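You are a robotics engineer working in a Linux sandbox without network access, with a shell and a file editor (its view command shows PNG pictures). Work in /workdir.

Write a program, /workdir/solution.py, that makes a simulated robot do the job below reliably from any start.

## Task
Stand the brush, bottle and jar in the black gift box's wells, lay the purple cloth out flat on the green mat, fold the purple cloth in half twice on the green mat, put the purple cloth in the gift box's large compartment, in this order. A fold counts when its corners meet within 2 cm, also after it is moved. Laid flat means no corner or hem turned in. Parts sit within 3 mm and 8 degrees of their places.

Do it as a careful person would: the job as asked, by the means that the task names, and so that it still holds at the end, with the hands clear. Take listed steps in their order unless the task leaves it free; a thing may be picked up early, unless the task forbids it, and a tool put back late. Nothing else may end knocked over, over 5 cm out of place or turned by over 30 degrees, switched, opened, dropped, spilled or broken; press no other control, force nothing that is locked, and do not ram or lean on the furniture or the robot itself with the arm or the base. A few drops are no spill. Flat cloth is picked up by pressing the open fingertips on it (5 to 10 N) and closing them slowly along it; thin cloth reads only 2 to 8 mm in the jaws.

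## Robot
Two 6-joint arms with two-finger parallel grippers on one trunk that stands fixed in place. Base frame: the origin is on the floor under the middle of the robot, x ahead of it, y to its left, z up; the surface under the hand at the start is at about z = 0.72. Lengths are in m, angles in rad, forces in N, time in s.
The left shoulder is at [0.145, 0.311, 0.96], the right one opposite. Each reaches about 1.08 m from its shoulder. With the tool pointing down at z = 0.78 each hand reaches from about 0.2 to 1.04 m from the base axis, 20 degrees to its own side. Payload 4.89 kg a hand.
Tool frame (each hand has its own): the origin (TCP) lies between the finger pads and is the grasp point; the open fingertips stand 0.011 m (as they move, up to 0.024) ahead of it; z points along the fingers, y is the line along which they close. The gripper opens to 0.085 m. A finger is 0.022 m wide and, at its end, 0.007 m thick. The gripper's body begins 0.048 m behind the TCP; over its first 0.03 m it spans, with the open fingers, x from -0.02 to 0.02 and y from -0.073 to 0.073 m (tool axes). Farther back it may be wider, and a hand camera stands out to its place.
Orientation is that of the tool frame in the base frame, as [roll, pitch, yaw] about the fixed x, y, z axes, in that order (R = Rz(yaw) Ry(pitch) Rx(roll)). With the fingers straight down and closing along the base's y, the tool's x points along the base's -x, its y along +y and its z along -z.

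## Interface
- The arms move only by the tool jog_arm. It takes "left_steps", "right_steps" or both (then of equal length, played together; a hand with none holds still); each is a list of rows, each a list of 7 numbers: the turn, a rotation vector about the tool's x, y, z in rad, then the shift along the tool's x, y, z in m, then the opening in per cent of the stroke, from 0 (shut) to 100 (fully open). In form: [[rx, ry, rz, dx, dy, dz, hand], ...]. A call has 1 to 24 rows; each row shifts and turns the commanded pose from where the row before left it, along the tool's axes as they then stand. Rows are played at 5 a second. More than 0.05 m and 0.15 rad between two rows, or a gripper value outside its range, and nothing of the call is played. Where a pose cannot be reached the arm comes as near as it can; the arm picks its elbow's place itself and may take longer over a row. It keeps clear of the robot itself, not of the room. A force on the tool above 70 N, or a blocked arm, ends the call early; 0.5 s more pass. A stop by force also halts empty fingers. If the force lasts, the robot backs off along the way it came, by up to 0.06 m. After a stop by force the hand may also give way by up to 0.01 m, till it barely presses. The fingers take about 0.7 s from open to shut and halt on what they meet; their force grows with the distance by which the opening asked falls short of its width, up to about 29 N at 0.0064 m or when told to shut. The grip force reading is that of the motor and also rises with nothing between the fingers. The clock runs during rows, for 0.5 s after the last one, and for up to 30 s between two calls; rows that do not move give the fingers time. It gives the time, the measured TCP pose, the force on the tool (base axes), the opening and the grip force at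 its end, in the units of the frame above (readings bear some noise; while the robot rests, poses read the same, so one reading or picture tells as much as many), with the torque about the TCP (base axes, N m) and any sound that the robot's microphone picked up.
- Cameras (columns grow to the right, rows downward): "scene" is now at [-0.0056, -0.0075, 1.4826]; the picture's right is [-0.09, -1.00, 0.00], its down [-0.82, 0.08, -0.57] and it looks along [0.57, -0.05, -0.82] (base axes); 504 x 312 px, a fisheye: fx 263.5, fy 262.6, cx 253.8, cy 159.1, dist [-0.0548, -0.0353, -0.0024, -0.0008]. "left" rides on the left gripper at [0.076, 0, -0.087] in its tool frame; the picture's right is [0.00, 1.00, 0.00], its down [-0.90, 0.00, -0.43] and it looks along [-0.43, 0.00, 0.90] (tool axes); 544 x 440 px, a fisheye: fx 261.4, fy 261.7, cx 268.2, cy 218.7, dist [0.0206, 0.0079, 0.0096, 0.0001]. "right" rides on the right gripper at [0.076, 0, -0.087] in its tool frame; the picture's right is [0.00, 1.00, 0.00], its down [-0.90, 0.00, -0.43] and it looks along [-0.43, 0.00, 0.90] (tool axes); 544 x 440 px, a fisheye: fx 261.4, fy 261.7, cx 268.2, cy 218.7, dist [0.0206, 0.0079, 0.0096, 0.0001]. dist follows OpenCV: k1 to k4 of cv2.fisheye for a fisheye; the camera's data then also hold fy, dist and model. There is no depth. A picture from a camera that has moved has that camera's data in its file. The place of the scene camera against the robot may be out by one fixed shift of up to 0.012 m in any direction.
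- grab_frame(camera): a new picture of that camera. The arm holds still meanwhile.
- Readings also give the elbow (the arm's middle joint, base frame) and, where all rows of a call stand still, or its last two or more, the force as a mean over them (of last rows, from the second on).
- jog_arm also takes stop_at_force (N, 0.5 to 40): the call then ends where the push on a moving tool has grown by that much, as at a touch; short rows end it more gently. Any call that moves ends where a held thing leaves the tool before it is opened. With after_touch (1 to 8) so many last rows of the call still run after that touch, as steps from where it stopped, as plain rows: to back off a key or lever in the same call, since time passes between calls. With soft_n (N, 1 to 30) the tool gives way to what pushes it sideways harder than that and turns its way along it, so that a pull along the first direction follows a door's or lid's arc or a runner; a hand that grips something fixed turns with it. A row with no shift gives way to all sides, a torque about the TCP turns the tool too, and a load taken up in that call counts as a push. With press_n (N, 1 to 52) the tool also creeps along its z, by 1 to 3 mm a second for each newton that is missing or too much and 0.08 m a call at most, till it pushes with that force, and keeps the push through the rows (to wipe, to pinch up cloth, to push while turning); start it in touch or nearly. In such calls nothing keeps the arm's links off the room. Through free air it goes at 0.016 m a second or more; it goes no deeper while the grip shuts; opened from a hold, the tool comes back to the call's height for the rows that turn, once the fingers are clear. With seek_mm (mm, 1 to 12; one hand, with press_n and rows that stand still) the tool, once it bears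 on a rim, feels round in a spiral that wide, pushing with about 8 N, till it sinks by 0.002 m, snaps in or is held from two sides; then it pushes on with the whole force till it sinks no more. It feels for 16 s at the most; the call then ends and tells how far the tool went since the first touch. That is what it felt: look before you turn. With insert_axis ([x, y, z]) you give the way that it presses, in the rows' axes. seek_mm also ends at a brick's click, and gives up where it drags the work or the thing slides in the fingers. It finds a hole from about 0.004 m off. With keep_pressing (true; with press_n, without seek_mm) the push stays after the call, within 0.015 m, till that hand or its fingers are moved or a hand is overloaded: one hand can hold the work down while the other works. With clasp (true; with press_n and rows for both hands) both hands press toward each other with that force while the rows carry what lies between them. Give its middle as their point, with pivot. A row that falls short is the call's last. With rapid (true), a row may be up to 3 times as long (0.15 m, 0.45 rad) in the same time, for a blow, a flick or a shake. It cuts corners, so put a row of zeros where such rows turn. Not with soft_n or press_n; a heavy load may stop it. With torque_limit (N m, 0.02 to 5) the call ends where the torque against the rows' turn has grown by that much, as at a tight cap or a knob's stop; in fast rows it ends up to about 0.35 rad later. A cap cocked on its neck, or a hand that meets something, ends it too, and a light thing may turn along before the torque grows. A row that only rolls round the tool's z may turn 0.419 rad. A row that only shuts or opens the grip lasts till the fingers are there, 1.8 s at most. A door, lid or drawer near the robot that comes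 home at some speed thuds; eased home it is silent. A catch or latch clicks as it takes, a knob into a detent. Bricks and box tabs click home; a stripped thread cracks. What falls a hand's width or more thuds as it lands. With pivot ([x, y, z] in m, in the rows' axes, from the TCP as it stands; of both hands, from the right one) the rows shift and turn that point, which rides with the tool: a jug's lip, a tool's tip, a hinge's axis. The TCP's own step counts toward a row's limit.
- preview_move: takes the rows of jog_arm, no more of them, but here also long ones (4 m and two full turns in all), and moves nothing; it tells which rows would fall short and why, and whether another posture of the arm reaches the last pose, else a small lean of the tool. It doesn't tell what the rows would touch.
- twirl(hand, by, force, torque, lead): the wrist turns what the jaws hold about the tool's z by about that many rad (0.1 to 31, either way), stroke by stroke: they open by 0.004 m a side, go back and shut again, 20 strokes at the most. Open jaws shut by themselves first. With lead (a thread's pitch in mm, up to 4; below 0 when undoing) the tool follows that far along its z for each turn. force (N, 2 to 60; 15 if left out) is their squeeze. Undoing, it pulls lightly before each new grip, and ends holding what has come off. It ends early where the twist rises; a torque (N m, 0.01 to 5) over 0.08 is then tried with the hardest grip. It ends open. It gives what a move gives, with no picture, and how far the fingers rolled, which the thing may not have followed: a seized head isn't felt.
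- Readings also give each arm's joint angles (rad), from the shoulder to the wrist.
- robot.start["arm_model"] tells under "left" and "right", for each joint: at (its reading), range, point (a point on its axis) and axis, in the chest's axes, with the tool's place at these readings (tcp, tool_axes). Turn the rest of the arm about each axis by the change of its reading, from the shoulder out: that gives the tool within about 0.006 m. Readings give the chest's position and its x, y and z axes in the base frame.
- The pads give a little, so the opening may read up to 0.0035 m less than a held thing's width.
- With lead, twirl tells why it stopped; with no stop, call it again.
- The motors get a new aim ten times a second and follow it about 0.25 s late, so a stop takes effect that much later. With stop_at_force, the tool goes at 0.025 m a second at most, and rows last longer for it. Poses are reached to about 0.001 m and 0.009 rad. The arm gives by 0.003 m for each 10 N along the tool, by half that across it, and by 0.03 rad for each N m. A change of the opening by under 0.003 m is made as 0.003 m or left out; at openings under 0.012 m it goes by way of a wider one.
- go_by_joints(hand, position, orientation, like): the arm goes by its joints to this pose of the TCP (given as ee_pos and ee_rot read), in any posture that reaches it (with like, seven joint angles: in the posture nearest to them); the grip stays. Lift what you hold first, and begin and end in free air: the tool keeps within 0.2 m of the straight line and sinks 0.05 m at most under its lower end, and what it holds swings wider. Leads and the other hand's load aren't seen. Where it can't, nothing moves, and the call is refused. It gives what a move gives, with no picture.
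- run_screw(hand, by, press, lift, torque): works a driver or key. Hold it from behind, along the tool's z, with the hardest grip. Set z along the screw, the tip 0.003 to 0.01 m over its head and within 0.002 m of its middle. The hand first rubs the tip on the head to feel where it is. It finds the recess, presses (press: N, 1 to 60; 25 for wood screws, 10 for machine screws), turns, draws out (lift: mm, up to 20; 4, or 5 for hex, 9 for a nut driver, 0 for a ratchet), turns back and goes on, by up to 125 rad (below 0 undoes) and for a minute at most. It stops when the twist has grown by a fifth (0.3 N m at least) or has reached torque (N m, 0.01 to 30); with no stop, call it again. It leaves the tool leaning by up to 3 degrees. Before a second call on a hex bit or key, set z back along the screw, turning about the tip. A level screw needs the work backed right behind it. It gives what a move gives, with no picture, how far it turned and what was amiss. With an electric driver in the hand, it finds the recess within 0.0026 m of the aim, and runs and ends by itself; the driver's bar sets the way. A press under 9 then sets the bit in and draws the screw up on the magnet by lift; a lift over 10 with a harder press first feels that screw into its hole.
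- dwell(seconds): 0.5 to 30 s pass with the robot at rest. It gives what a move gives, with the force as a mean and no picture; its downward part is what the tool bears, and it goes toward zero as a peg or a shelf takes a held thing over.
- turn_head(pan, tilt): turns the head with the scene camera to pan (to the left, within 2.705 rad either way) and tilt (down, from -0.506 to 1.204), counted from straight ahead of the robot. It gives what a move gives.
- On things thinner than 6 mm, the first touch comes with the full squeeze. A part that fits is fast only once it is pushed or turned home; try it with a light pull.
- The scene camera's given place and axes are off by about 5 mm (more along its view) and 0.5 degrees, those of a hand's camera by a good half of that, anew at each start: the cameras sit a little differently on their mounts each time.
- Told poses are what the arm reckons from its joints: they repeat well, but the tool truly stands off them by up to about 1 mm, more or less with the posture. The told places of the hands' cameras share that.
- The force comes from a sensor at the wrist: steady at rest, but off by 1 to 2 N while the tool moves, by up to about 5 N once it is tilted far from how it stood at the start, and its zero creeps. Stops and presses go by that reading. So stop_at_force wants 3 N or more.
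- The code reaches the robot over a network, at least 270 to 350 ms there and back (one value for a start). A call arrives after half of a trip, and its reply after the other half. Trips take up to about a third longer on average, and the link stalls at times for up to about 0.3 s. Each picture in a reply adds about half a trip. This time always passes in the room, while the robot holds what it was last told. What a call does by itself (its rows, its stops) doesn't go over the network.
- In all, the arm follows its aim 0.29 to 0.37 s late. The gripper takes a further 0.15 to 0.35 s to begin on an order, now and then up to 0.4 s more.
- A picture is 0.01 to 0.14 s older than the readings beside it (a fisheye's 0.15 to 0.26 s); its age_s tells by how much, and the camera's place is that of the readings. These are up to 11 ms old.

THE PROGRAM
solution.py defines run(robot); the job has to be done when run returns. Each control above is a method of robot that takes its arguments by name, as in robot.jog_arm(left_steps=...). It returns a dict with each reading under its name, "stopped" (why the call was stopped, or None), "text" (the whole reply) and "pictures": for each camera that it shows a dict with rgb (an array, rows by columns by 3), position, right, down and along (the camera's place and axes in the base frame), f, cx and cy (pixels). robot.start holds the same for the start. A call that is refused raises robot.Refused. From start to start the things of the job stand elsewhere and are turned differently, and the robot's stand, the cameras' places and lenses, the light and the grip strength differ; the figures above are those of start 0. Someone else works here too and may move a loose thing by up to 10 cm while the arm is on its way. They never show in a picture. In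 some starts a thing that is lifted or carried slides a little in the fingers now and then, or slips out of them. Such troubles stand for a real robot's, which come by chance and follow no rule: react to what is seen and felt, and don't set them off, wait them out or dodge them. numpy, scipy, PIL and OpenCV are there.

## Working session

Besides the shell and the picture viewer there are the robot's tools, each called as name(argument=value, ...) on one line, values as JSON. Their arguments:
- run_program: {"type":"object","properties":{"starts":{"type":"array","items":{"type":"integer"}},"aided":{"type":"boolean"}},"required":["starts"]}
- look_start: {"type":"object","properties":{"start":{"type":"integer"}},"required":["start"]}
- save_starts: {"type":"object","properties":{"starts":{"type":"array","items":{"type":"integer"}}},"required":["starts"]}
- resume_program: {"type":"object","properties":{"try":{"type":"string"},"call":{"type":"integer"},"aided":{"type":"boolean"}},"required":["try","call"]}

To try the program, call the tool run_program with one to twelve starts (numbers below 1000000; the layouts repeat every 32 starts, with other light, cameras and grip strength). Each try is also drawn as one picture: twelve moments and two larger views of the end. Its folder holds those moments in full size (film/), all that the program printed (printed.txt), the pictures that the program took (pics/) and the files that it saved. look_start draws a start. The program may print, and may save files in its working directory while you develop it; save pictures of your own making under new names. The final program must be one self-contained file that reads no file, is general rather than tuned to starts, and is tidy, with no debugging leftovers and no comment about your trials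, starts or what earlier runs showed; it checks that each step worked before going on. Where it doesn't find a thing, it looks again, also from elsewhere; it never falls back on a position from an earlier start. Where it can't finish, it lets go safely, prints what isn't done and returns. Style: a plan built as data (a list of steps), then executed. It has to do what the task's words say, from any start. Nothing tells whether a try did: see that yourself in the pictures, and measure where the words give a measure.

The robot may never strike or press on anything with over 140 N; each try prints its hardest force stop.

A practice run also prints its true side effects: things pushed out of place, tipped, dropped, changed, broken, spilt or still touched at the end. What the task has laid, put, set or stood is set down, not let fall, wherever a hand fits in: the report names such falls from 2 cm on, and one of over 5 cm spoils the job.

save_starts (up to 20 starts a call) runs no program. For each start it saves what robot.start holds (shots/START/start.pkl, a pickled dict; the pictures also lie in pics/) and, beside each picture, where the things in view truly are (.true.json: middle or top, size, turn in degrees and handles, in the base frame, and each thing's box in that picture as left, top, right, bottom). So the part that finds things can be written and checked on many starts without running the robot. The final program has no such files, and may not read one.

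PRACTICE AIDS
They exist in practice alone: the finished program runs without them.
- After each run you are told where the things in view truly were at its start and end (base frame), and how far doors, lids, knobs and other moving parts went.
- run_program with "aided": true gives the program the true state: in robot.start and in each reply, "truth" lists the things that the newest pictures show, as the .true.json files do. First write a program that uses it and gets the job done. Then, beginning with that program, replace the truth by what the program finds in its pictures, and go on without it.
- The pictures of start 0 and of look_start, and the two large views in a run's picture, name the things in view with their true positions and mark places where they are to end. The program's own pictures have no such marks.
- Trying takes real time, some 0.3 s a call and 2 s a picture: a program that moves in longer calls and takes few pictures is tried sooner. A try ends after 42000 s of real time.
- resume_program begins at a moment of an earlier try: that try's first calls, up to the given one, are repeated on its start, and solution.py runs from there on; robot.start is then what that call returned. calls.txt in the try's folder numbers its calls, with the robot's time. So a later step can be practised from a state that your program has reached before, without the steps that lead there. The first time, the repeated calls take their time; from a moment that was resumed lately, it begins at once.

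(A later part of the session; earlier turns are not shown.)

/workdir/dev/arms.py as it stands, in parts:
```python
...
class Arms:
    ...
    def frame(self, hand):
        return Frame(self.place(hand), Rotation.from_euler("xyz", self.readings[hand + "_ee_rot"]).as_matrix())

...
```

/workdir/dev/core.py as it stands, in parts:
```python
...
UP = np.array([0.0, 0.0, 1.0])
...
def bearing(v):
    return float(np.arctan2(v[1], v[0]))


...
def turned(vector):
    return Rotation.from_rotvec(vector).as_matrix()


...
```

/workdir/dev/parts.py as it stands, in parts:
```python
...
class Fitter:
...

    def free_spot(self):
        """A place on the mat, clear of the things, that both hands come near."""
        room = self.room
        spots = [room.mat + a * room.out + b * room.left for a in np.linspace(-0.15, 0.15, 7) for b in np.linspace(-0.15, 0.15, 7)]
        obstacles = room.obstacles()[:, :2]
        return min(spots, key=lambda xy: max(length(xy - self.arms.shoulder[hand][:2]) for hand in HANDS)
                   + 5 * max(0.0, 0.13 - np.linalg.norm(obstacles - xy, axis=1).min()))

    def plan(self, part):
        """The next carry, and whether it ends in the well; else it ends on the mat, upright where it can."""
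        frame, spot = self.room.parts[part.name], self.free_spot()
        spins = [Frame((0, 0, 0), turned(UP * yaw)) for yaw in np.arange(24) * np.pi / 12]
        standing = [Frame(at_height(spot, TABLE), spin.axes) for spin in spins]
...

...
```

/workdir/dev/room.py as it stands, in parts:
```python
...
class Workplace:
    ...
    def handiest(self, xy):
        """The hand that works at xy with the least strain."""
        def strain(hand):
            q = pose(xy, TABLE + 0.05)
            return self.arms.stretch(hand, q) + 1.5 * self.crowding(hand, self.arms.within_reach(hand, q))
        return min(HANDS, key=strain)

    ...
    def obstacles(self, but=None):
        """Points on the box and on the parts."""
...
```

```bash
        gentle = np.array([0.0, -0.08, 0.08, -0.16, 0.16, -0.25, 0.25, -0.35, 0.35, -0.45])
        if frame.tilt() < 0.8:
            carry = self.best_carry(part, [self.seat(part) * spin for spin in spins[::1 if part.round else 12]], gentle)
            if carry and carry.cost < 1.6:
                return carry, True
            return self.best_carry(part, standing, gentle), False
        carry = self.best_carry(part, standing, (-1.0, -1.1)) if length(frame.place[:2] - spot) < 0.1 else None
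        if carry is None:
            cap_way = bearing(frame.axes[:, 2]) - bearing(spot - self.arms.shoulder[self.room.handiest(spot)][:2])
            axes = turned(UP * (np.pi - cap_way)) @ frame.axes
            carry = self.best_carry(part, [Frame(at_height(spot, TABLE + part.width / 2) - axes[:, 2] * part.height / 2, axes)], gentle)
        return carry, False

    def still_there(self, part, hand):
        """Whether one more picture shows the part where it was measured."""
        known = self.room.parts[part.name]
        view = self.arms.look(hand)
        if not view.shows(known(UP * part.height)):
            return True
        frame, overlap = part_closely(part, [view], known, (1.5,))
        moved = view.cast(frame(UP * part.hold), TABLE) - view.cast(known(UP * part.hold), TABLE)
        DBG.log("still there", round(overlap, 2), moved * 1000)  # dbg
        return overlap > 0.4 and length(moved) < 0.004

    def pick(self, part, carry):
        arms, hand = self.arms, carry.hand
        self.room.bring(hand, shifted(carry.pick, z=0.075), grip=STROKE)
        if not self.still_there(part, hand):
            raise Trouble(f"the {part.name} has been moved")
        arms.go(hand, shifted(carry.pick, z=0.045), grip=carry.opening, rest=1)
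        if arms.go(hand, carry.pick, step=0.006, stop_at_force=4):
            raise Trouble(f"the fingers met something on the way to the {part.name}")
        arms.go(hand, carry.pick, rest=1)
        error = frame_of(carry.pick).inverse() * arms.frame(hand)
        arms.play({hand: [(arms.pose(hand), opening) for opening in (part.width + 0.004, part.width - 0.003, 0.0, 0.0)]})
        DBG.log("gripped", arms.opening(hand), arms.squeeze(hand), error.place * 1000)  # dbg
        if not self.holds(part, hand):
            raise Trouble(f"the fingers missed the {part.name}")
        return carry.held * Frame(error.place * (1, 0, 1), error.axes)

    def holds(self, part, hand):
        return part.width - 0.006 < self.arms.opening(hand) < part.width + 0.003 and self.arms.squeeze(hand) > 3

    def carry_over(self, part, carry):
        """Lift the part just over what lies on its way, and bring it above its goal."""
        arms, hand = self.arms, carry.hand
        obstacles = self.room.obstacles(part)
        way = np.linspace(carry.pick[:2], carry.put[:2], 12)
        near = np.linalg.norm(obstacles[:, None, :2] - way, axis=2).min(1) < 0.09
        z = obstacles[near, 2].max(initial=TABLE + 0.01) + 0.016 + length(carry.held.place)
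        arms.go(hand, shifted(arms.pose(hand), z=0.015), step=0.008)
        DBG.inhand("lifted", self, part, hand, carry.held)  # dbg
        arms.go(hand, arms.raised(hand, z), shifted(carry.put, z=max(z - carry.put[2], 0.02)), step=0.03, rest=2)
        if not self.holds(part, hand):
            raise Slip(f"the {part.name} slipped from the fingers")

    def lower(self, hand, put):
        """Lower the held part to `put`; returns how far above it the part came to bear."""
        arms = self.arms
        arms.go(hand, shifted(put, z=0.018), step=0.012, rest=1)
        arms.go(hand, shifted(put, z=0.016), rest=1)
        arms.go(hand, shifted(put, z=-0.005), step=0.002, stop_at_force=4)
        DBG.log("lowered", (arms.place(hand) - put[:3]) * 1000, arms.readings[hand + "_force"])  # dbg
        return arms.place(hand)[2] - put[2]

    def let_go(self, part, hand):
        arms = self.arms
        arms.set_grips({hand: part.width + 0.008}, 4)
        arms.go(hand, shifted(arms.pose(hand), z=0.05), step=0.015)

    def insert(self, part, carry, held):
        room, arms, hand = self.room, self.arms, carry.hand
        spin = self.seat(part).inverse() * frame_of(carry.put) * carry.held.inverse()
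        box, share = box_closely([arms.look(hand)], room.box)
        DBG.inhand("over", self, part, hand, held); DBG.log("box check", share, (box.place - room.box.place) * 1000)  # dbg
        if share < 0.35 or length(box(at_height(part.well, 0)) - room.box(at_height(part.well, 0))) > 0.0025:
            room.find_box(hand)
        put = arms.unwound(hand, pose_of(self.seat(part) * spin * held))
        if length(arms.place(hand)[:2] - put[:2]) > 0.01:
            room.bring(hand, shifted(put, z=0.03))
        if self.lower(hand, put) > 0.005:
            DBG.inhand("stuck", self, part, hand, held)  # dbg
            arms.play({hand: [(arms.pose(hand), 0.0)] * 3}, press_n=8, seek_mm=4, insert_axis=list(-arms.frame(hand).axes[2]))
            DBG.log("seek", (arms.place(hand) - put[:3]) * 1000, arms.readings["text"][:300])  # dbg
        self.let_go(part, hand)
        room.parts[part.name] = self.seat(part) * spin

    def seated(self, part):
        """Whether the part is seen to stand in its well."""
        room = self.room
        xy = self.seat(part).place[:2]
        views = room.views_of(room.handiest(xy) if self.arms.place("left")[2] > room.HIGH < self.arms.place("right")[2]
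                              else min(HANDS, key=lambda hand: self.arms.place(hand)[2]), xy, room.LOW + 0.005, (-1.57, 1.57))
        box, share = box_closely(views, room.box)
        if share > 0.35:
            room.box = box
        frame, overlap = part_closely(part, views, self.seat(part), sunk=INSERT_TOP - BOX_FLOOR)
        off = self.seat(part).inverse() * frame
        skew = 0.0 if part.round else max(off.tilt(), abs(wrap(bearing(off.axes[:, 0]), np.pi)))
        DBG.log("seated?", part.name, round(share, 2), round(overlap, 2), off(UP * part.hold) * 1000 - UP * part.hold * 1000, round(np.degrees(skew), 1)); DBG.seat(part)  # dbg
        miss = off(UP * part.hold) - UP * part.hold
        return share > 0.35 and overlap > 0.5 and length(miss[:2]) < 0.003 and abs(miss[2]) < 0.004 and skew < 0.09

    def stand(self, part, attempt):
        room = self.room
        for _ in range(4):
            if part.name not in room.parts:
                room.find_part(part)
            xy = room.parts[part.name].place[:2]
            if not room.measure_part(part, room.handiest(xy)):
                room.find_part(part)
                continue
            carry, home = self.plan(part)
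            if carry is None:
                raise Trouble(f"there is no room to grip the {part.name}")
            DBG.log("carry", part.name, home, round(carry.cost, 2), carry.hand, carry.pick, carry.put, carry.opening)  # dbg
            if home:
                if carry.hand != room.handiest(xy) and not room.measure_part(part, carry.hand):
                    continue
                room.find_box(carry.hand)
                carry, home = self.plan(part)
            held = self.pick(part, carry)
            self.carry_over(part, carry)
            if home:
                self.insert(part, carry, held)
                if self.seated(part):
                    return
                raise Trouble(f"the {part.name} does not sit in its well")
            self.lower(carry.hand, carry.put)
            self.let_go(part, carry.hand)
            room.parts[part.name] = frame_of(carry.put) * carry.held.inverse()
        raise Trouble(f"the {part.name} could not be brought to its well")
EOF
python - <<'EOF'
s=open('/workdir/dev/dbg.py').read()
s=s.replace("DBG = _Dbg()",'''    NAMES = {'brush': 'velvet brush', 'bottle': 'cleaner bottle', 'jar': 'stylus gel jar'}
    def box(self, box, share):
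        t = self.truth.get('black gift box')
        self.log('box', round(share, 2), t and ((box.place - t['centre'] + UP * 0.015) * 1000).round(1), t and round(np.degrees(wrap(bearing(box.axes[:, 0]) - np.radians(t['yaw']))), 1), 'tilt', round(np.degrees(box.tilt()), 1))
    def part(self, tag, part, frame, overlap):
        t = self.truth.get(self.NAMES[part.name])
        self.log(tag, part.name, round(overlap, 2), frame and t and ((frame(UP * part.height / 2) - t['centre']) * 1000).round(1), frame and round(np.degrees(frame.tilt())), t and t['tilt'])
    def inhand(self, tag, fitter, part, hand, held):
        v = fitter.arms.look(hand); t = self.truth.get(self.NAMES[part.name]); tool = fitter.arms.frame(hand)
        want = tool * held.inverse(); f, o = part_closely(part, [v], want, (3, 1.5, 0.8)); m = UP * part.height / 2
        self.log('  inhand', tag, 'v', v.id, 'true', t and ((t['centre'] - want(m)) @ tool.axes * 1000).round(1), t and t['tilt'], 'seen', ((f(m) - want(m)) @ tool.axes * 1000).round(1), round(o, 2), 'open', fitter.arms.opening(hand))
        self.save(tag + part.name, v.rgb[100:380, 130:410])
    def seat(self, part):
        t, b = self.truth.get(self.NAMES[part.name]), self.truth.get('black gift box')
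        if t and b:
            self.log('  TRUE seat', part.name, ((np.array(t['centre']) - b['centre'] + UP * (0.015 - part.height / 2)) @ turned(UP * np.radians(b['yaw'])) * 1000).round(1), 'tilt', t['tilt'], 'box', b['centre'], b['yaw'])
DBG = _Dbg()''')
open('/workdir/dev/dbg.py','w').write(s)
EOF
cat > dev/e8.py <<'EOF'

def run(robot):
    room = Workplace(robot); DBG.arms = room.arms; DBG.note(robot.start); fitter = Fitter(room)
    steps = [room.survey, room.calibrate] + [lambda k, p=p: fitter.stand(p, k) for p in PARTS]
    for step in steps:
        for k in range(3):
            try:
                step(k); break
            except Trouble as t:
                DBG.log('TROUBLE', t)
                room.arms.set_grips({h: min(STROKE, room.arms.opening(h) + 0.01) for h in HANDS})
                room.arms.move({h: [room.arms.raised(h, room.LOW)] for h in HANDS})
            except Exception:
                DBG.log(traceback.format_exc()); print('crash'); return
    room.park(*HANDS); room.arms.look('scene')
    DBG.log('real', time.time() - DBG.t0)
EOF
cat dev/core.py dev/dbg.py dev/things.py dev/arms.py dev/room.py dev/parts.py dev/e8.py > solution.py
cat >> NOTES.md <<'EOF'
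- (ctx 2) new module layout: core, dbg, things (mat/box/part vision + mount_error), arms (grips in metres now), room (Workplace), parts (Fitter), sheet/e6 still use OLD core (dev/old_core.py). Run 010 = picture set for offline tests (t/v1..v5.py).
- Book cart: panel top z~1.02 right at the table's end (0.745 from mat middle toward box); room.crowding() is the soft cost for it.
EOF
cat > t/p1.py <<'EOF'
import sys,time; sys.path.insert(0,'/workdir/t')
from lay import *
globals().update(load('core','things','arms','room','parts'))
np.set_printoptions(precision=2,suppress=True,linewidth=200,floatmode='fixed',sign=' ')
class R: pass
for s in range(32):
    T,_=truth(s); r=R(); r.start=pickle.load(open(f'/workdir/shots/{s}/start.pkl','rb'))
    room=Workplace(r); F=Fitter(room); b=T['black gift box']
    room.box=Frame(np.array(b['centre'])-UP*0.015,turned(UP*np.radians(b['yaw']))); room.mat=np.array(T['green mat']['top'][:2])
    room.to_box=max([heading(np.radians(T['green mat']['yaw'])+k*np.pi/2) for k in range(4)],key=lambda w:w@(room.box.place[:2]-room.mat))
    room.out=max(leftward(room.to_box),-leftward(room.to_box),key=lambda w:w[0]); room.left=leftward(room.out)
    N={'brush': 'velvet brush', 'bottle': 'cleaner bottle', 'jar': 'stylus gel jar'}
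    for p in PARTS:
        t=T.get(N[p.name])
        if t:
            ax=turned(UP*np.radians(t['yaw'])) if t['tilt']<45 else turned(UP*np.radians(t['yaw']-90))@turned([0,np.pi/2,0])
            room.parts[p.name]=Frame(np.array(t['centre'])-ax[:,2]*p.height/2,ax)
    print(f'{s:2d}',end=' '); t0=time.time()
    for p in PARTS:
        if p.name not in room.parts: continue
        for k in range(4):
            c,home=F.plan(p)
            if c is None: print('NONE',end=' '); break
            print(f"{c.hand[0]}{'' if home else '*'} {c.cost:.2f} lean {length(c.pick[4:]):.2f}/{length(c.put[4:]):.2f} cr {room.crowding(c.hand,c.pick):.2f}/{room.crowding(c.hand,c.put):.2f}",end=', ')
            room.parts[p.name]=frame_of(c.put)*c.held.inverse()
            if home: break
        print('|',end=' ')
    print(f'{time.time()-t0:.0f}s')
EOF
python t/p1.py
```

```text
 0 r 0.30 lean 0.16/0.16 cr 0.00/0.00, | l 0.01 lean 0.00/0.00 cr 0.00/0.00, | 1s
 1 r 0.42 lean 0.25/0.25 cr 0.00/0.00, | l 0.01 lean 0.00/0.00 cr 0.00/0.00, | l 0.14 lean 0.00/0.00 cr 0.01/0.00, | 2s
 2 r 0.27 lean 0.16/0.16 cr 0.00/0.00, | l 0.01 lean 0.00/0.00 cr 0.00/0.00, | l 0.19 lean 0.00/0.00 cr 0.01/0.00, | 2s
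 3 l 0.04 lean 0.00/0.00 cr 0.00/0.00, | r* 0.07 lean 0.00/0.00 cr 0.00/0.00, r* 0.02 lean 0.00/0.00 cr 0.00/0.00, r* 0.02 lean 0.00/0.00 cr 0.00/0.00, r* 0.02 lean 0.00/0.00 cr 0.00/0.00, | l 0.07 lean 0.00/0.00 cr 0.00/0.00, | 2s
 4 r 0.08 lean 0.00/0.00 cr 0.00/0.00, | r 0.00 lean 0.00/0.00 cr 0.00/0.00, | r 0.04 lean 0.00/0.00 cr 0.00/0.00, | 4s
 5 l 0.50 lean 0.25/0.25 cr 0.00/0.00, | r 0.12 lean 0.08/0.08 cr 0.00/0.00, | l 0.01 lean 0.00/0.00 cr 0.00/0.00, | 3s
 6 r 0.08 lean 0.00/0.00 cr 0.00/0.00, | r 0.01 lean 0.00/0.00 cr 0.00/0.00, | r 0.01 lean 0.00/0.00 cr 0.00/0.00, | 3s
 7 r 0.08 lean 0.00/0.00 cr 0.00/0.00, | r 0.00 lean 0.00/0.00 cr 0.00/0.00, | r 0.04 lean 0.00/0.00 cr 0.00/0.00, | 4s
 8 l 0.04 lean 0.00/0.00 cr 0.00/0.00, | l 0.01 lean 0.00/0.00 cr 0.00/0.00, | l 0.07 lean 0.00/0.00 cr 0.00/0.00, | 2s
 9 l 0.08 lean 0.00/0.00 cr 0.00/0.00, | l 0.00 lean 0.00/0.00 cr 0.00/0.00, | r 0.02 lean 0.00/0.00 cr 0.00/0.00, | 4s
10 l 0.07 lean 0.00/0.00 cr 0.00/0.00, | r* 0.44 lean 0.25/0.25 cr 0.00/0.00, r* 0.02 lean 0.00/0.00 cr 0.00/0.00, r* 0.02 lean 0.00/0.00 cr 0.00/0.00, r* 0.02 lean 0.00/0.00 cr 0.00/0.00, | l 0.05 lean 0.00/0.00 cr 0.00/0.00, | 2s
11 l 0.61 lean 0.35/0.35 cr 0.00/0.00, | l 0.13 lean 0.08/0.08 cr 0.00/0.00, | l 0.40 lean 0.08/0.08 cr 0.02/0.00, | 2s
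12 r 0.11 lean 0.00/0.00 cr 0.00/0.00, | r 0.01 lean 0.00/0.00 cr 0.00/0.00, | r 0.04 lean 0.00/0.00 cr 0.00/0.00, | 3s
13 l 0.06 lean 0.00/0.00 cr 0.00/0.00, | l 0.00 lean 0.00/0.00 cr 0.00/0.00, | r 0.02 lean 0.00/0.00 cr 0.00/0.00, | 4s
14 r 0.06 lean 0.00/0.00 cr 0.00/0.00, | r 0.00 lean 0.00/0.00 cr 0.00/0.00, | r 0.01 lean 0.00/0.00 cr 0.00/0.00, | 4s
15 r 0.31 lean 0.16/0.16 cr 0.00/0.00, | l 0.00 lean 0.00/0.00 cr 0.00/0.00, | l 0.06 lean 0.00/0.00 cr 0.00/0.00, | 2s
16 r 0.05 lean 0.00/0.00 cr 0.00/0.00, | r 0.39 lean 0.25/0.25 cr 0.00/0.00, | l 0.60 lean 0.16/0.16 cr 0.02/0.00, | 2s
17 l 0.28 lean 0.16/0.16 cr 0.00/0.00, | l 0.01 lean 0.00/0.00 cr 0.00/0.00, | l 0.05 lean 0.00/0.00 cr 0.00/0.00, | 3s
18 r 0.04 lean 0.00/0.00 cr 0.00/0.00, | r 0.01 lean 0.00/0.00 cr 0.00/0.00, | r 0.08 lean 0.00/0.00 cr 0.00/0.00, | 4s
19 r 0.20 lean 0.08/0.08 cr 0.00/0.00, | l 0.53 lean 0.35/0.35 cr 0.00/0.00, | l 0.20 lean 0.08/0.08 cr 0.00/0.00, | 2s
20 l 0.25 lean 0.16/0.16 cr 0.00/0.00, | l 0.01 lean 0.00/0.00 cr 0.00/0.00, | l 0.06 lean 0.00/0.00 cr 0.00/0.00, | 2s
21 r 0.07 lean 0.00/0.00 cr 0.00/0.00, | r 0.00 lean 0.00/0.00 cr 0.00/0.00, | r 0.03 lean 0.00/0.00 cr 0.00/0.00, | 4s
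22 l 0.23 lean 0.00/0.00 cr 0.00/0.02, | l 0.01 lean 0.00/0.00 cr 0.00/0.00, | l 0.30 lean 0.16/0.16 cr 0.00/0.00, | 3s
23 r 0.29 lean 0.00/0.00 cr 0.00/0.00, | r 0.24 lean 0.16/0.16 cr 0.00/0.00, | l 0.26 lean 0.00/0.00 cr 0.02/0.00, | 2s
24 r 0.58 lean 0.35/0.35 cr 0.00/0.00, | l 0.00 lean 0.00/0.00 cr 0.00/0.00, | l 0.01 lean 0.00/0.00 cr 0.00/0.00, | 2s
25 r 0.05 lean 0.00/0.00 cr 0.00/0.00, | r 0.01 lean 0.00/0.00 cr 0.00/0.00, | r 0.04 lean 0.00/0.00 cr 0.00/0.00, | 3s
26 l 0.05 lean 0.00/0.00 cr 0.00/0.00, | l 0.01 lean 0.00/0.00 cr 0.00/0.00, | l 0.06 lean 0.00/0.00 cr 0.00/0.00, | 3s
27 l 0.18 lean 0.08/0.08 cr 0.00/0.00, | l 0.00 lean 0.00/0.00 cr 0.00/0.00, | l 0.06 lean 0.00/0.00 cr 0.00/0.00, | 2s
28 r 0.08 lean 0.00/0.00 cr 0.00/0.00, | r 0.38 lean 0.25/0.25 cr 0.00/0.00, | l 0.84 lean 0.16/0.16 cr 0.00/0.04, | 2s
29 r 0.06 lean 0.00/0.00 cr 0.00/0.00, | l 0.00 lean 0.00/0.00 cr 0.00/0.00, | l 0.16 lean 0.00/0.00 cr 0.01/0.00, | 2s
30 r 0.06 lean 0.00/0.00 cr 0.00/0.00, | l 0.00 lean 0.00/0.00 cr 0.00/0.00, | l 0.19 lean 0.08/0.08 cr 0.00/0.00, | 3s
31 r 0.07 lean 0.00/0.00 cr 0.00/0.00, | r 0.01 lean 0.00/0.00 cr 0.00/0.00, | r 0.04 lean 0.00/0.00 cr 0.00/0.00, | 3s
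```

```bash
cd /workdir; python - <<'EOF'
s=open('dev/parts.py').read()
s=s.replace('''            cap_way = bearing(frame.axes[:, 2]) - bearing(spot - self.arms.shoulder[self.room.handiest(spot)][:2])
            axes = turned(UP * (np.pi - cap_way)) @ frame.axes
''','''            axes = turned(UP * (bearing(-self.room.to_box) - bearing(frame.axes[:, 2]))) @ frame.axes
''')
s=s.replace("obstacles = room.obstacles()[:, :2]","obstacles = room.obstacles(part)[:, :2]").replace("def free_spot(self):","def free_spot(self, part):").replace("self.free_spot()","self.free_spot(part)")
open('dev/parts.py','w').write(s)
EOF
sed -i 's/for s in range(32):/for s in map(int,sys.argv[1:]):/' t/p1.py; python t/p1.py 3 10
cat dev/core.py dev/dbg.py dev/things.py dev/arms.py dev/room.py dev/parts.py dev/e8.py > solution.py
```

```text
 3 l 0.04 lean 0.00/0.00 cr 0.00/0.00, | r* 0.12 lean 0.00/0.00 cr 0.00/0.00, r* 1.61 lean 1.00/0.57 cr 0.00/0.00, l 0.01 lean 0.00/0.00 cr 0.00/0.00, | l 0.07 lean 0.00/0.00 cr 0.00/0.00, | 4s
10 l 0.07 lean 0.00/0.00 cr 0.00/0.00, | r* 0.48 lean 0.25/0.25 cr 0.00/0.00, r* 1.61 lean 1.00/0.57 cr 0.00/0.00, r 0.00 lean 0.00/0.00 cr 0.00/0.00, | l 0.05 lean 0.00/0.00 cr 0.00/0.00, | 4s
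```

run_program(starts=[3,10,11,16,18,22,23,28], aided=true)

```text
start 3: the program ran to its end; ended at 803 s after 349 calls; force stops 0; side effects: none; picture: runs/011_start3/film.png
truly, at the start (base frame, m): black gift box middle [0.723, 0.077, 0.743], turned 97.0 degrees; velvet brush middle [0.894, 0.087, 0.743], turned -68.0 degrees; cleaner bottle middle [0.876, -0.115, 0.736], turned 7.0 degrees; stylus gel jar middle [0.877, 0.161, 0.74], turned -37.0 degrees; purple cloth middle [0.559, -0.629, 0.741], its own corners [[0.664, -0.627, 0.725], [0.551, -0.63, 0.721], [0.482, -0.718, 0.721], [0.586, -0.542, 0.73]], 20% lying open; green mat top [0.76, -0.31, 0.72], turned 90.0 degrees; gift box's large compartment top [0.728, 0.032, 0.732], turned 97.0 degrees; orange t-shirt middle [0.459, 0.302, 0.752], its own corners (two of the hem, then the upper outer ends) [[0.455, 0.381, 0.721], [0.463, 0.309, 0.721], [0.361, 0.253, 0.721], [0.536, 0.357, 0.721]], the middle of its top edge [0.437, 0.218, 0.725], 20% lying open; care set board middle [0.777, 0.084, 0.724], turned 97.0 degrees
truly, at the end (base frame, m): black gift box middle [0.723, 0.075, 0.743], turned 96.0 degrees; velvet brush middle [0.679, 0.166, 0.751], turned -84.0 degrees; cleaner bottle middle [0.774, 0.154, 0.774], turned -128.0 degrees; stylus gel jar middle [0.769, 0.201, 0.748], turned -94.0 degrees; purple cloth middle [0.559, -0.629, 0.741], its own corners [[0.664, -0.627, 0.725], [0.551, -0.63, 0.721], [0.482, -0.718, 0.721], [0.586, -0.542, 0.73]], 20% lying open; green mat top [0.76, -0.31, 0.72], turned 90.0 degrees; gift box's large compartment top [0.728, 0.03, 0.732], turned 96.0 degrees; paperback book middle [0.528, 0.58, 0.93], turned 90.0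 degrees; paperback book middle [0.533, 0.582, 0.906], turned 94.0 degrees; paperback book middle [0.528, 0.577, 0.879], turned 91.0 degrees; paperback book middle [0.528, 0.578, 0.852], turned 91.0 degrees; orange t-shirt middle [0.459, 0.302, 0.752], its own corners (two of the hem, then the upper outer ends) [[0.455, 0.381, 0.721], [0.463, 0.309, 0.721], [0.361, 0.253, 0.721], [0.536, 0.357, 0.721]], the middle of its top edge [0.437, 0.218, 0.725], 20% lying open

start 10: the program ran to its end; ended at 806 s after 334 calls; force stops 0; side effects: none; picture: runs/011_start10/film.png
truly, at the start (base frame, m): black gift box middle [0.69, 0.172, 0.743], turned -87.0 degrees; velvet brush middle [0.903, 0.105, 0.743], turned -180.0 degrees; cleaner bottle middle [0.899, -0.031, 0.736], turned -2.0 degrees; stylus gel jar middle [0.859, 0.244, 0.74], turned 88.0 degrees; purple cloth middle [0.564, -0.538, 0.742], its own corners [[0.654, -0.496, 0.721], [0.551, -0.524, 0.721], [0.49, -0.629, 0.721], [0.544, -0.448, 0.725]], 19% lying open; green mat top [0.76, -0.21, 0.72], turned 90.0 degrees; gift box's large compartment top [0.688, 0.217, 0.732], turned -87.0 degrees; care set board middle [0.785, 0.18, 0.724], turned 90.0 degrees; orange t-shirt middle [0.459, 0.402, 0.752], its own corners (two of the hem, then the upper outer ends) [[0.455, 0.481, 0.721], [0.463, 0.409, 0.721], [0.361, 0.353, 0.721], [0.536, 0.457, 0.721]], the middle of its top edge [0.437, 0.318, 0.725], 20% lying open
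truly, at the end (base frame, m): black gift box middle [0.69, 0.175, 0.743], turned -88.0 degrees; velvet brush middle [0.727, 0.082, 0.751], turned -88.0 degrees; cleaner bottle middle [0.633, 0.099, 0.774], turned -28.0 degrees; stylus gel jar middle [0.635, 0.053, 0.748], turned 13.0 degrees; purple cloth middle [0.564, -0.538, 0.742], its own corners [[0.654, -0.496, 0.721], [0.551, -0.524, 0.721], [0.49, -0.629, 0.721], [0.544, -0.448, 0.725]], 19% lying open; green mat top [0.76, -0.21, 0.72], turned 90.0 degrees; gift box's large compartment top [0.688, 0.22, 0.732], turned -88.0 degrees; paperback book middle [0.528, 0.68, 0.93], turned 90.0 degrees; paperback book middle [0.533, 0.682, 0.906], turned 94.0 degrees; paperback book middle [0.528, 0.677, 0.879], turned 91.0 degrees; paperback book middle [0.528, 0.678, 0.852], turned 91.0 degrees; orange t-shirt middle [0.459, 0.402, 0.752], its own corners (two of the hem, then the upper outer ends) [[0.455, 0.481, 0.721], [0.463, 0.409, 0.721], [0.361, 0.353, 0.721], [0.536, 0.457, 0.721]], the middle of its top edge [0.437, 0.318, 0.725], 20% lying open

start 11: the program ran to its end; ended at 602 s after 261 calls; force stops 0; side effects: none; picture: runs/011_start11/film.png
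truly, at the start (base frame, m): black gift box middle [0.755, 0.155, 0.743], turned -110.0 degrees; velvet brush middle [0.935, 0.031, 0.743], turned 22.0 degrees; cleaner bottle middle [0.922, 0.14, 0.766], turned 69.0 degrees; stylus gel jar middle [0.95, 0.212, 0.74], turned 85.0 degrees; purple cloth middle [0.585, -0.658, 0.743], its own corners [[0.685, -0.625, 0.721], [0.587, -0.652, 0.721], [0.546, -0.729, 0.734], [0.57, -0.58, 0.721]], 21% lying open; green mat top [0.81, -0.31, 0.72], turned 90.0 degrees; gift box's large compartment top [0.771, 0.197, 0.732], turned -110.0 degrees; orange t-shirt middle [0.509, 0.302, 0.752], its own corners (two of the hem, then the upper outer ends) [[0.505, 0.381, 0.721], [0.513, 0.309, 0.721], [0.411, 0.253, 0.721], [0.586, 0.357, 0.721]], the middle of its top edge [0.487, 0.218, 0.725], 20% lying open; care set board middle [0.822, 0.098, 0.724], turned 85.0 degrees
truly, at the end (base frame, m): black gift box middle [0.757, 0.157, 0.743], turned -110.0 degrees; velvet brush middle [0.757, 0.056, 0.751], turned 70.0 degrees; cleaner bottle middle [0.676, 0.107, 0.774], turned 74.0 degrees; stylus gel jar middle [0.66, 0.065, 0.748], turned -67.0 degrees; purple cloth middle [0.585, -0.658, 0.743], its own corners [[0.685, -0.625, 0.721], [0.587, -0.652, 0.721], [0.546, -0.729, 0.734], [0.57, -0.58, 0.721]], 21% lying open; green mat top [0.81, -0.31, 0.72], turned 90.0 degrees; gift box's large compartment top [0.773, 0.199, 0.732], turned -110.0 degrees; paperback book middle [0.578, 0.58, 0.93], turned 90.0 degrees; paperback book middle [0.583, 0.582, 0.906], turned 94.0 degrees; paperback book middle [0.578, 0.577, 0.879], turned 91.0 degrees; paperback book middle [0.578, 0.578, 0.852], turned 91.0 degrees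; orange t-shirt middle [0.509, 0.302, 0.752], its own corners (two of the hem, then the upper outer ends) [[0.505, 0.381, 0.721], [0.513, 0.309, 0.721], [0.411, 0.253, 0.721], [0.586, 0.357, 0.721]], the middle of its top edge [0.487, 0.218, 0.725], 20% lying open

start 16: the program ran to its end; ended at 562 s after 243 calls; force stops 0; side effects: none; picture: runs/011_start16/film.png
truly, at the start (base frame, m): black gift box middle [0.723, -0.01, 0.743], turned 82.0 degrees; velvet brush middle [0.87, -0.178, 0.743], turned -118.0 degrees; cleaner bottle middle [0.918, 0.026, 0.766], turned 174.0 degrees; stylus gel jar middle [0.91, 0.099, 0.74], turned 37.0 degrees; purple cloth middle [0.451, -0.755, 0.737], its own corners [[0.579, -0.744, 0.722], [0.472, -0.747, 0.721], [0.356, -0.854, 0.721], [0.448, -0.664, 0.721]], 30% lying open; green mat top [0.76, -0.41, 0.72], turned 90.0 degrees; gift box's large compartment top [0.717, -0.054, 0.732], turned 82.0 degrees; paperback book middle [0.528, 0.48, 0.93], turned 90.0 degrees; paperback book middle [0.533, 0.482, 0.906], turned 94.0 degrees; paperback book middle [0.528, 0.477, 0.879], turned 91.0 degrees; paperback book middle [0.528, 0.478, 0.852], turned 91.0 degrees; orange t-shirt middle [0.459, 0.202, 0.752], its own corners (two of the hem, then the upper outer ends) [[0.455, 0.281, 0.721], [0.463, 0.209, 0.721], [0.361, 0.153, 0.721], [0.536, 0.257, 0.721]], the middle of its top edge [0.437, 0.118, 0.725], 20% lying open
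truly, at the end (base frame, m): black gift box middle [0.722, -0.01, 0.743], turned 82.0 degrees; velvet brush middle [0.702, 0.089, 0.751], turned -98.0 degrees; cleaner bottle middle [0.793, 0.055, 0.774], turned 162.0 degrees; stylus gel jar middle [0.799, 0.099, 0.748], turned 124.0 degrees; purple cloth middle [0.451, -0.755, 0.737], its own corners [[0.579, -0.744, 0.722], [0.472, -0.747, 0.721], [0.356, -0.854, 0.721], [0.448, -0.664, 0.721]], 30% lying open; green mat top [0.76, -0.41, 0.72], turned 90.0 degrees; gift box's large compartment top [0.716, -0.055, 0.732], turned 82.0 degrees; paperback book middle [0.528, 0.48, 0.93], turned 90.0 degrees; paperback book middle [0.533, 0.482, 0.906], turned 94.0 degrees; paperback book middle [0.528, 0.477, 0.879], turned 91.0 degrees; paperback book middle [0.528, 0.478, 0.852], turned 91.0 degrees

start 18: the program ran to its end; ended at 613 s after 287 calls; force stops 0; side effects: none; picture: runs/011_start18/film.png
truly, at the start (base frame, m): black gift box middle [0.522, -0.355, 0.743], turned -106.0 degrees; velvet brush middle [0.369, -0.203, 0.741], turned -16.0 degrees; cleaner bottle middle [0.311, -0.378, 0.766], turned -75.0 degrees; stylus gel jar middle [0.377, -0.499, 0.74], turned -5.0 degrees; purple cloth middle [0.688, 0.319, 0.741], its own corners [[0.58, 0.342, 0.722], [0.698, 0.324, 0.721], [0.783, 0.397, 0.721], [0.638, 0.29, 0.729]], 20% lying open; green mat top [0.44, 0.01, 0.72], turned -90.0 degrees; gift box's large compartment top [0.535, -0.312, 0.732], turned -106.0 degrees; care set board middle [0.436, -0.403, 0.724], turned -106.0 degrees; orange t-shirt middle [0.74, -0.602, 0.752], its own corners (two of the hem, then the upper outer ends) [[0.745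, -0.681, 0.721], [0.737, -0.609, 0.721], [0.839, -0.553, 0.721], [0.664, -0.657, 0.721]], the middle of its top edge [0.763, -0.519, 0.725], 20% lying open
truly, at the end (base frame, m): black gift box middle [0.522, -0.355, 0.743], turned -106.0 degrees; velvet brush middle [0.528, -0.456, 0.751], turned -106.0 degrees; cleaner bottle middle [0.311, -0.378, 0.766], turned -75.0 degrees; stylus gel jar middle [0.431, -0.452, 0.748], turned -34.0 degrees; purple cloth middle [0.688, 0.319, 0.741], its own corners [[0.58, 0.342, 0.722], [0.698, 0.324, 0.721], [0.783, 0.397, 0.721], [0.638, 0.29, 0.729]], 20% lying open; green mat top [0.44, 0.01, 0.72], turned -90.0 degrees; gift box's large compartment top [0.535, -0.312, 0.732], turned -106.0 degrees
truly, parts that move: white carton back bottom flap turns from 90 (shut) to 0 (open) degrees: 0 at the start, 0 to 0 on the way, 0 at the end; white carton front bottom flap turns from 90 (shut) to 0 (open) degrees: 0 at the start, 0 to 0 on the way, 0 at the end; white carton left bottom flap turns from 90 (shut) to 0 (open) degrees: 0 at the start, 0 to 0 on the way, 0 at the end

start 22: the program ran to its end; ended at 730 s after 333 calls; force stops 0; side effects: none; picture: runs/011_start22/film.png
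truly, at the start (base frame, m): black gift box middle [0.693, 0.252, 0.743], turned 88.0 degrees; velvet brush middle [0.86, 0.132, 0.743], turned -149.0 degrees; cleaner bottle middle [0.8, 0.035, 0.766], turned 155.0 degrees; stylus gel jar middle [0.86, 0.286, 0.74], turned -165.0 degrees; purple cloth middle [0.476, -0.531, 0.739], its own corners [[0.596, -0.531, 0.725], [0.491, -0.549, 0.721], [0.415, -0.623, 0.729], [0.527, -0.482, 0.722]], 22% lying open; green mat top [0.76, -0.21, 0.72], turned 90.0 degrees; gift box's large compartment top [0.691, 0.207, 0.732], turned 88.0 degrees; care set board middle [0.755, 0.186, 0.724], turned 88.0 degrees; orange t-shirt middle [0.459, 0.402, 0.752], its own corners (two of the hem, then the upper outer ends) [[0.455, 0.481, 0.721], [0.463, 0.409, 0.721], [0.361, 0.353, 0.721], [0.536, 0.457, 0.721]], the middle of its top edge [0.437, 0.318, 0.725], 20% lying open
truly, at the end (base frame, m): black gift box middle [0.694, 0.252, 0.743], turned 88.0 degrees; velvet brush middle [0.664, 0.348, 0.751], turned -92.0 degrees; cleaner bottle middle [0.757, 0.323, 0.774], turned 177.0 degrees; stylus gel jar middle [0.759, 0.371, 0.748], turned -85.0 degrees; purple cloth middle [0.476, -0.531, 0.739], its own corners [[0.596, -0.531, 0.725], [0.491, -0.549, 0.721], [0.415, -0.623, 0.729], [0.527, -0.482, 0.722]], 22% lying open; green mat top [0.76, -0.21, 0.72], turned 90.0 degrees; gift box's large compartment top [0.692, 0.207, 0.732], turned 88.0 degrees; paperback book middle [0.528, 0.68, 0.93], turned 90.0 degrees; paperback book middle [0.533, 0.682, 0.906], turned 94.0 degrees; paperback book middle [0.528, 0.677, 0.879], turned 91.0 degrees; paperback book middle [0.528, 0.678, 0.852], turned 91.0 degrees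; orange t-shirt middle [0.459, 0.402, 0.752], its own corners (two of the hem, then the upper outer ends) [[0.455, 0.481, 0.721], [0.463, 0.409, 0.721], [0.361, 0.353, 0.721], [0.536, 0.457, 0.721]], the middle of its top edge [0.437, 0.318, 0.725], 20% lying open

start 23: the program ran to its end; ended at 805 s after 337 calls; force stops 0; side effects: none; picture: runs/011_start23/film.png
truly, at the start (base frame, m): black gift box middle [0.729, -0.042, 0.743], turned 84.0 degrees; velvet brush middle [0.85, -0.179, 0.743], turned 179.0 degrees; cleaner bottle middle [0.895, -0.014, 0.766], turned 62.0 degrees; stylus gel jar middle [0.875, 0.069, 0.74], turned -144.0 degrees; purple cloth middle [0.538, -0.7, 0.743], its own corners [[0.642, -0.651, 0.721], [0.532, -0.701, 0.721], [0.487, -0.81, 0.721], [0.504, -0.632, 0.721]], 18% lying open; green mat top [0.76, -0.41, 0.72], turned 90.0 degrees; gift box's large compartment top [0.724, -0.086, 0.732], turned 84.0 degrees; paperback book middle [0.528, 0.48, 0.93], turned 90.0 degrees; paperback book middle [0.533, 0.482, 0.906], turned 94.0 degrees; paperback book middle [0.528, 0.477, 0.879], turned 91.0 degrees; paperback book middle [0.528, 0.478, 0.852], turned 91.0 degrees; orange t-shirt middle [0.459, 0.202, 0.752], its own corners (two of the hem, then the upper outer ends) [[0.455, 0.281, 0.721], [0.463, 0.209, 0.721], [0.361, 0.153, 0.721], [0.536, 0.257, 0.721]], the middle of its top edge [0.437, 0.118, 0.725], 20% lying open
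truly, at the end (base frame, m): black gift box middle [0.727, -0.041, 0.743], turned 82.0 degrees; velvet brush middle [0.706, 0.058, 0.751], turned 82.0 degrees; cleaner bottle middle [0.796, 0.024, 0.774], turned 64.0 degrees; stylus gel jar middle [0.802, 0.07, 0.748], turned 156.0 degrees; purple cloth middle [0.538, -0.7, 0.743], its own corners [[0.642, -0.651, 0.721], [0.532, -0.701, 0.721], [0.487, -0.81, 0.721], [0.504, -0.632, 0.721]], 18% lying open; green mat top [0.76, -0.41, 0.72], turned 90.0 degrees; gift box's large compartment top [0.72, -0.085, 0.732], turned 82.0 degrees; paperback book middle [0.528, 0.48, 0.93], turned 90.0 degrees; paperback book middle [0.533, 0.482, 0.906], turned 94.0 degrees; paperback book middle [0.528, 0.477, 0.879], turned 91.0 degrees; paperback book middle [0.528, 0.478, 0.852], turned 91.0 degrees

start 28: the program ran to its end; ended at 537 s after 232 calls; force stops 0; side effects: none; picture: runs/011_start28/film.png
truly, at the start (base frame, m): black gift box middle [0.749, 0.114, 0.743], turned 93.0 degrees; velvet brush middle [0.839, -0.125, 0.743], turned -157.0 degrees; cleaner bottle middle [0.892, -0.03, 0.766], turned 92.0 degrees; stylus gel jar middle [0.899, 0.155, 0.74], turned -104.0 degrees; purple cloth middle [0.552, -0.678, 0.738], its own corners [[0.66, -0.687, 0.726], [0.568, -0.676, 0.721], [0.471, -0.774, 0.721], [0.6, -0.63, 0.721]], 20% lying open; green mat top [0.81, -0.36, 0.72], turned 90.0 degrees; gift box's large compartment top [0.751, 0.069, 0.732], turned 93.0 degrees; care set board middle [0.798, 0.027, 0.724], turned 88.0 degrees; orange t-shirt middle [0.509, 0.252, 0.752], its own corners (two of the hem, then the upper outer ends) [[0.505, 0.331, 0.721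], [0.513, 0.259, 0.721], [0.411, 0.203, 0.721], [0.586, 0.307, 0.721]], the middle of its top edge [0.487, 0.168, 0.725], 20% lying open
truly, at the end (base frame, m): black gift box middle [0.741, 0.105, 0.743], turned 91.0 degrees; velvet brush middle [0.707, 0.199, 0.751], turned -89.0 degrees; cleaner bottle middle [0.801, 0.178, 0.774], turned 170.0 degrees; stylus gel jar middle [0.8, 0.226, 0.748], turned -66.0 degrees; purple cloth middle [0.552, -0.678, 0.738], its own corners [[0.66, -0.687, 0.726], [0.568, -0.676, 0.721], [0.471, -0.774, 0.721], [0.6, -0.63, 0.721]], 20% lying open; green mat top [0.81, -0.36, 0.72], turned 90.0 degrees; gift box's large compartment top [0.742, 0.06, 0.732], turned 91.0 degrees; paperback book middle [0.578, 0.53, 0.93], turned 90.0 degrees; paperback book middle [0.583, 0.532, 0.906], turned 94.0 degrees; paperback book middle [0.578, 0.527, 0.879], turned 91.0 degrees; paperback book middle [0.578, 0.528, 0.852], turned 91.0 degrees
```

```bash
cd /workdir; cut -c1-200 runs/011_start16/log.txt | head -42; grep -h "real\|Error" runs/011_*/log.txt
```

```text
   8.3 mat [ 0.752 -0.388] out [ 1. -0.] box 0.7448793649673462 [ 0.717 -0.008  0.728]
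  45.3 mount left [0.0148 1.2324 2.2646 0.8158 0.4262 4.1401]
  88.4 mount right [-1.8437  0.7035 -5.3957 -0.8177 -2.6266  2.3339]
 106.0 spot brush 0.94 [-0.7  0.7 -1.5] 3 0
 106.0 spot bottle 0.76 [-0.3 -0.1  0.6] 0 0
 106.0 spot jar 0.91 [ 0.3 -0.5 -1.6] 0 0
 119.8 measure brush 0.96 [ 0.4  0.5 -0.9] 1 0
 119.8 carry brush True 0.05 right [ 0.8707 -0.1777  0.7643 -0.4834 -0.0111  0.0058] [ 0.7     0.0913  0.7692 -0.1745  0.      0.    ] 0.054000000000000006
 133.8 box 0.98 [-0.4  0.4  0.2] -0.5 tilt 0.2
 140.2 still there 0.96 [ 1.3853 -0.8188]
 154.2 gripped 0.0339 19.8 [-0.4269 -0.4939  0.5655]
 155.6   inhand lifted v 28 true [ 0.5 -0.3 -2. ] 0 seen [-0.5  0.7 -0.2] 0.98 open 0.0339
 160.4   inhand over v 30 true [-0.5 -0.2 -0.7] 1 seen [-5.1  0.3  6.8] 0.98 open 0.0339
 160.4 box check 0.0 [0. 0. 0.]
 174.5 box 0.72 [-0.4  0.4  0.4] -0.5 tilt 0.3
 185.9 lowered [-0.1458 -0.0211  2.6402] [0.5, 0.4, -0.3]
 201.0 seated? brush 0.67 0.98 [-0.4615  0.3361  0.7026] 1.5
 201.0   TRUE seat brush [95.3 33.6  8. ] tilt 0 box [0.723, -0.01, 0.743] 82.0
 213.9 measure bottle 0.84 [ 0.1 -0.  -0.6] 0 0
 213.9 carry bottle True 0.39 right [0.9152 0.0243 0.7823 0.5236 0.2165 0.125 ] [0.7897 0.0537 0.7875 0.3128 0.2366 0.0755] 0.052000000000000005
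 227.4 box 0.74 [-0.3  0.4  0.4] -0.5 tilt 0.3
 232.6 still there 0.86 [-0.1082 -0.1588]
 242.0 gripped 0.0308 19.3 [ 0.0764 -0.3323  0.2567]
 243.3   inhand lifted v 43 true [-1.1  0.1 -0.1] 0 seen [-2.3 -0.   3.2] 0.88 open 0.0308
 246.8   inhand over v 45 true [-0.2  0.4  0.5] 0 seen [-2.1  0.3  4.2] 0.88 open 0.0308
 246.8 box check 0.5299145299145299 [-0.2385  0.0617 -0.0002]
 254.0 lowered [ 0.1191 -0.4665  3.6833] [0.6, -0.5, 1.0]
 269.8 seated? bottle 0.68 0.86 [0.236  0.1511 2.6517] 0.0
 269.8   TRUE seat bottle [ 74.1 -60.3   8. ] tilt 0 box [0.723, -0.01, 0.743] 82.0
 292.0 measure jar 0.74 [-1.5 -0.9 -0.7] 0 0
 292.0 carry jar True 0.45 left [ 0.9071  0.0985  0.7654 -0.2618  0.0773 -0.0207] [0.7997 0.0983 0.7706 1.2022 0.0285 0.0756] 0.048
 305.7 box 0.71 [-1.8  0.5 -0.3] -0.3 tilt 0.4
 311.0 still there 0.94 [0.1428 0.1561]
 325.0 gripped 0.0281 19.7 [0.6431 0.0389 0.4364]
 326.4   inhand lifted v 55 true [-2.1  0.2 -1.4] 0 seen [-2.2 -0.2  1.9] 0.98 open 0.0281
 331.1   inhand over v 57 true [-1.2 -0.7 -1. ] 1 seen [-11.7   1.   30. ] 0.2 open 0.0281
 331.1 box check 0.6302521008403361 [ 0.4411 -0.1308  0.0021]
 338.6 lowered [0.1166 0.1227 3.0016] [-0.6, 0.8, 0.6]
 353.5 seated? jar 0.56 0.79 [ 4.7405 -0.2174 -1.536 ] 0.0
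 353.5   TRUE seat jar [120.6 -60.8   8. ] tilt 0 box [0.723, -0.01, 0.743] 82.0
 353.5 TROUBLE the jar does not sit in its well
 367.9 measure jar 0.71 [-2.1 -0.7 -1.4] 0 0
 805.1 real 1960.8730080127716
 600.9 real 1378.2126426696777
 561.2 real 1322.5952780246735
 612.5 real 1417.251577615738
 729.2 real 1728.4529385566711
 804.0 real 2075.201767683029
 536.7 real 1294.5148210525513
 802.8 real 2073.2290947437286
```

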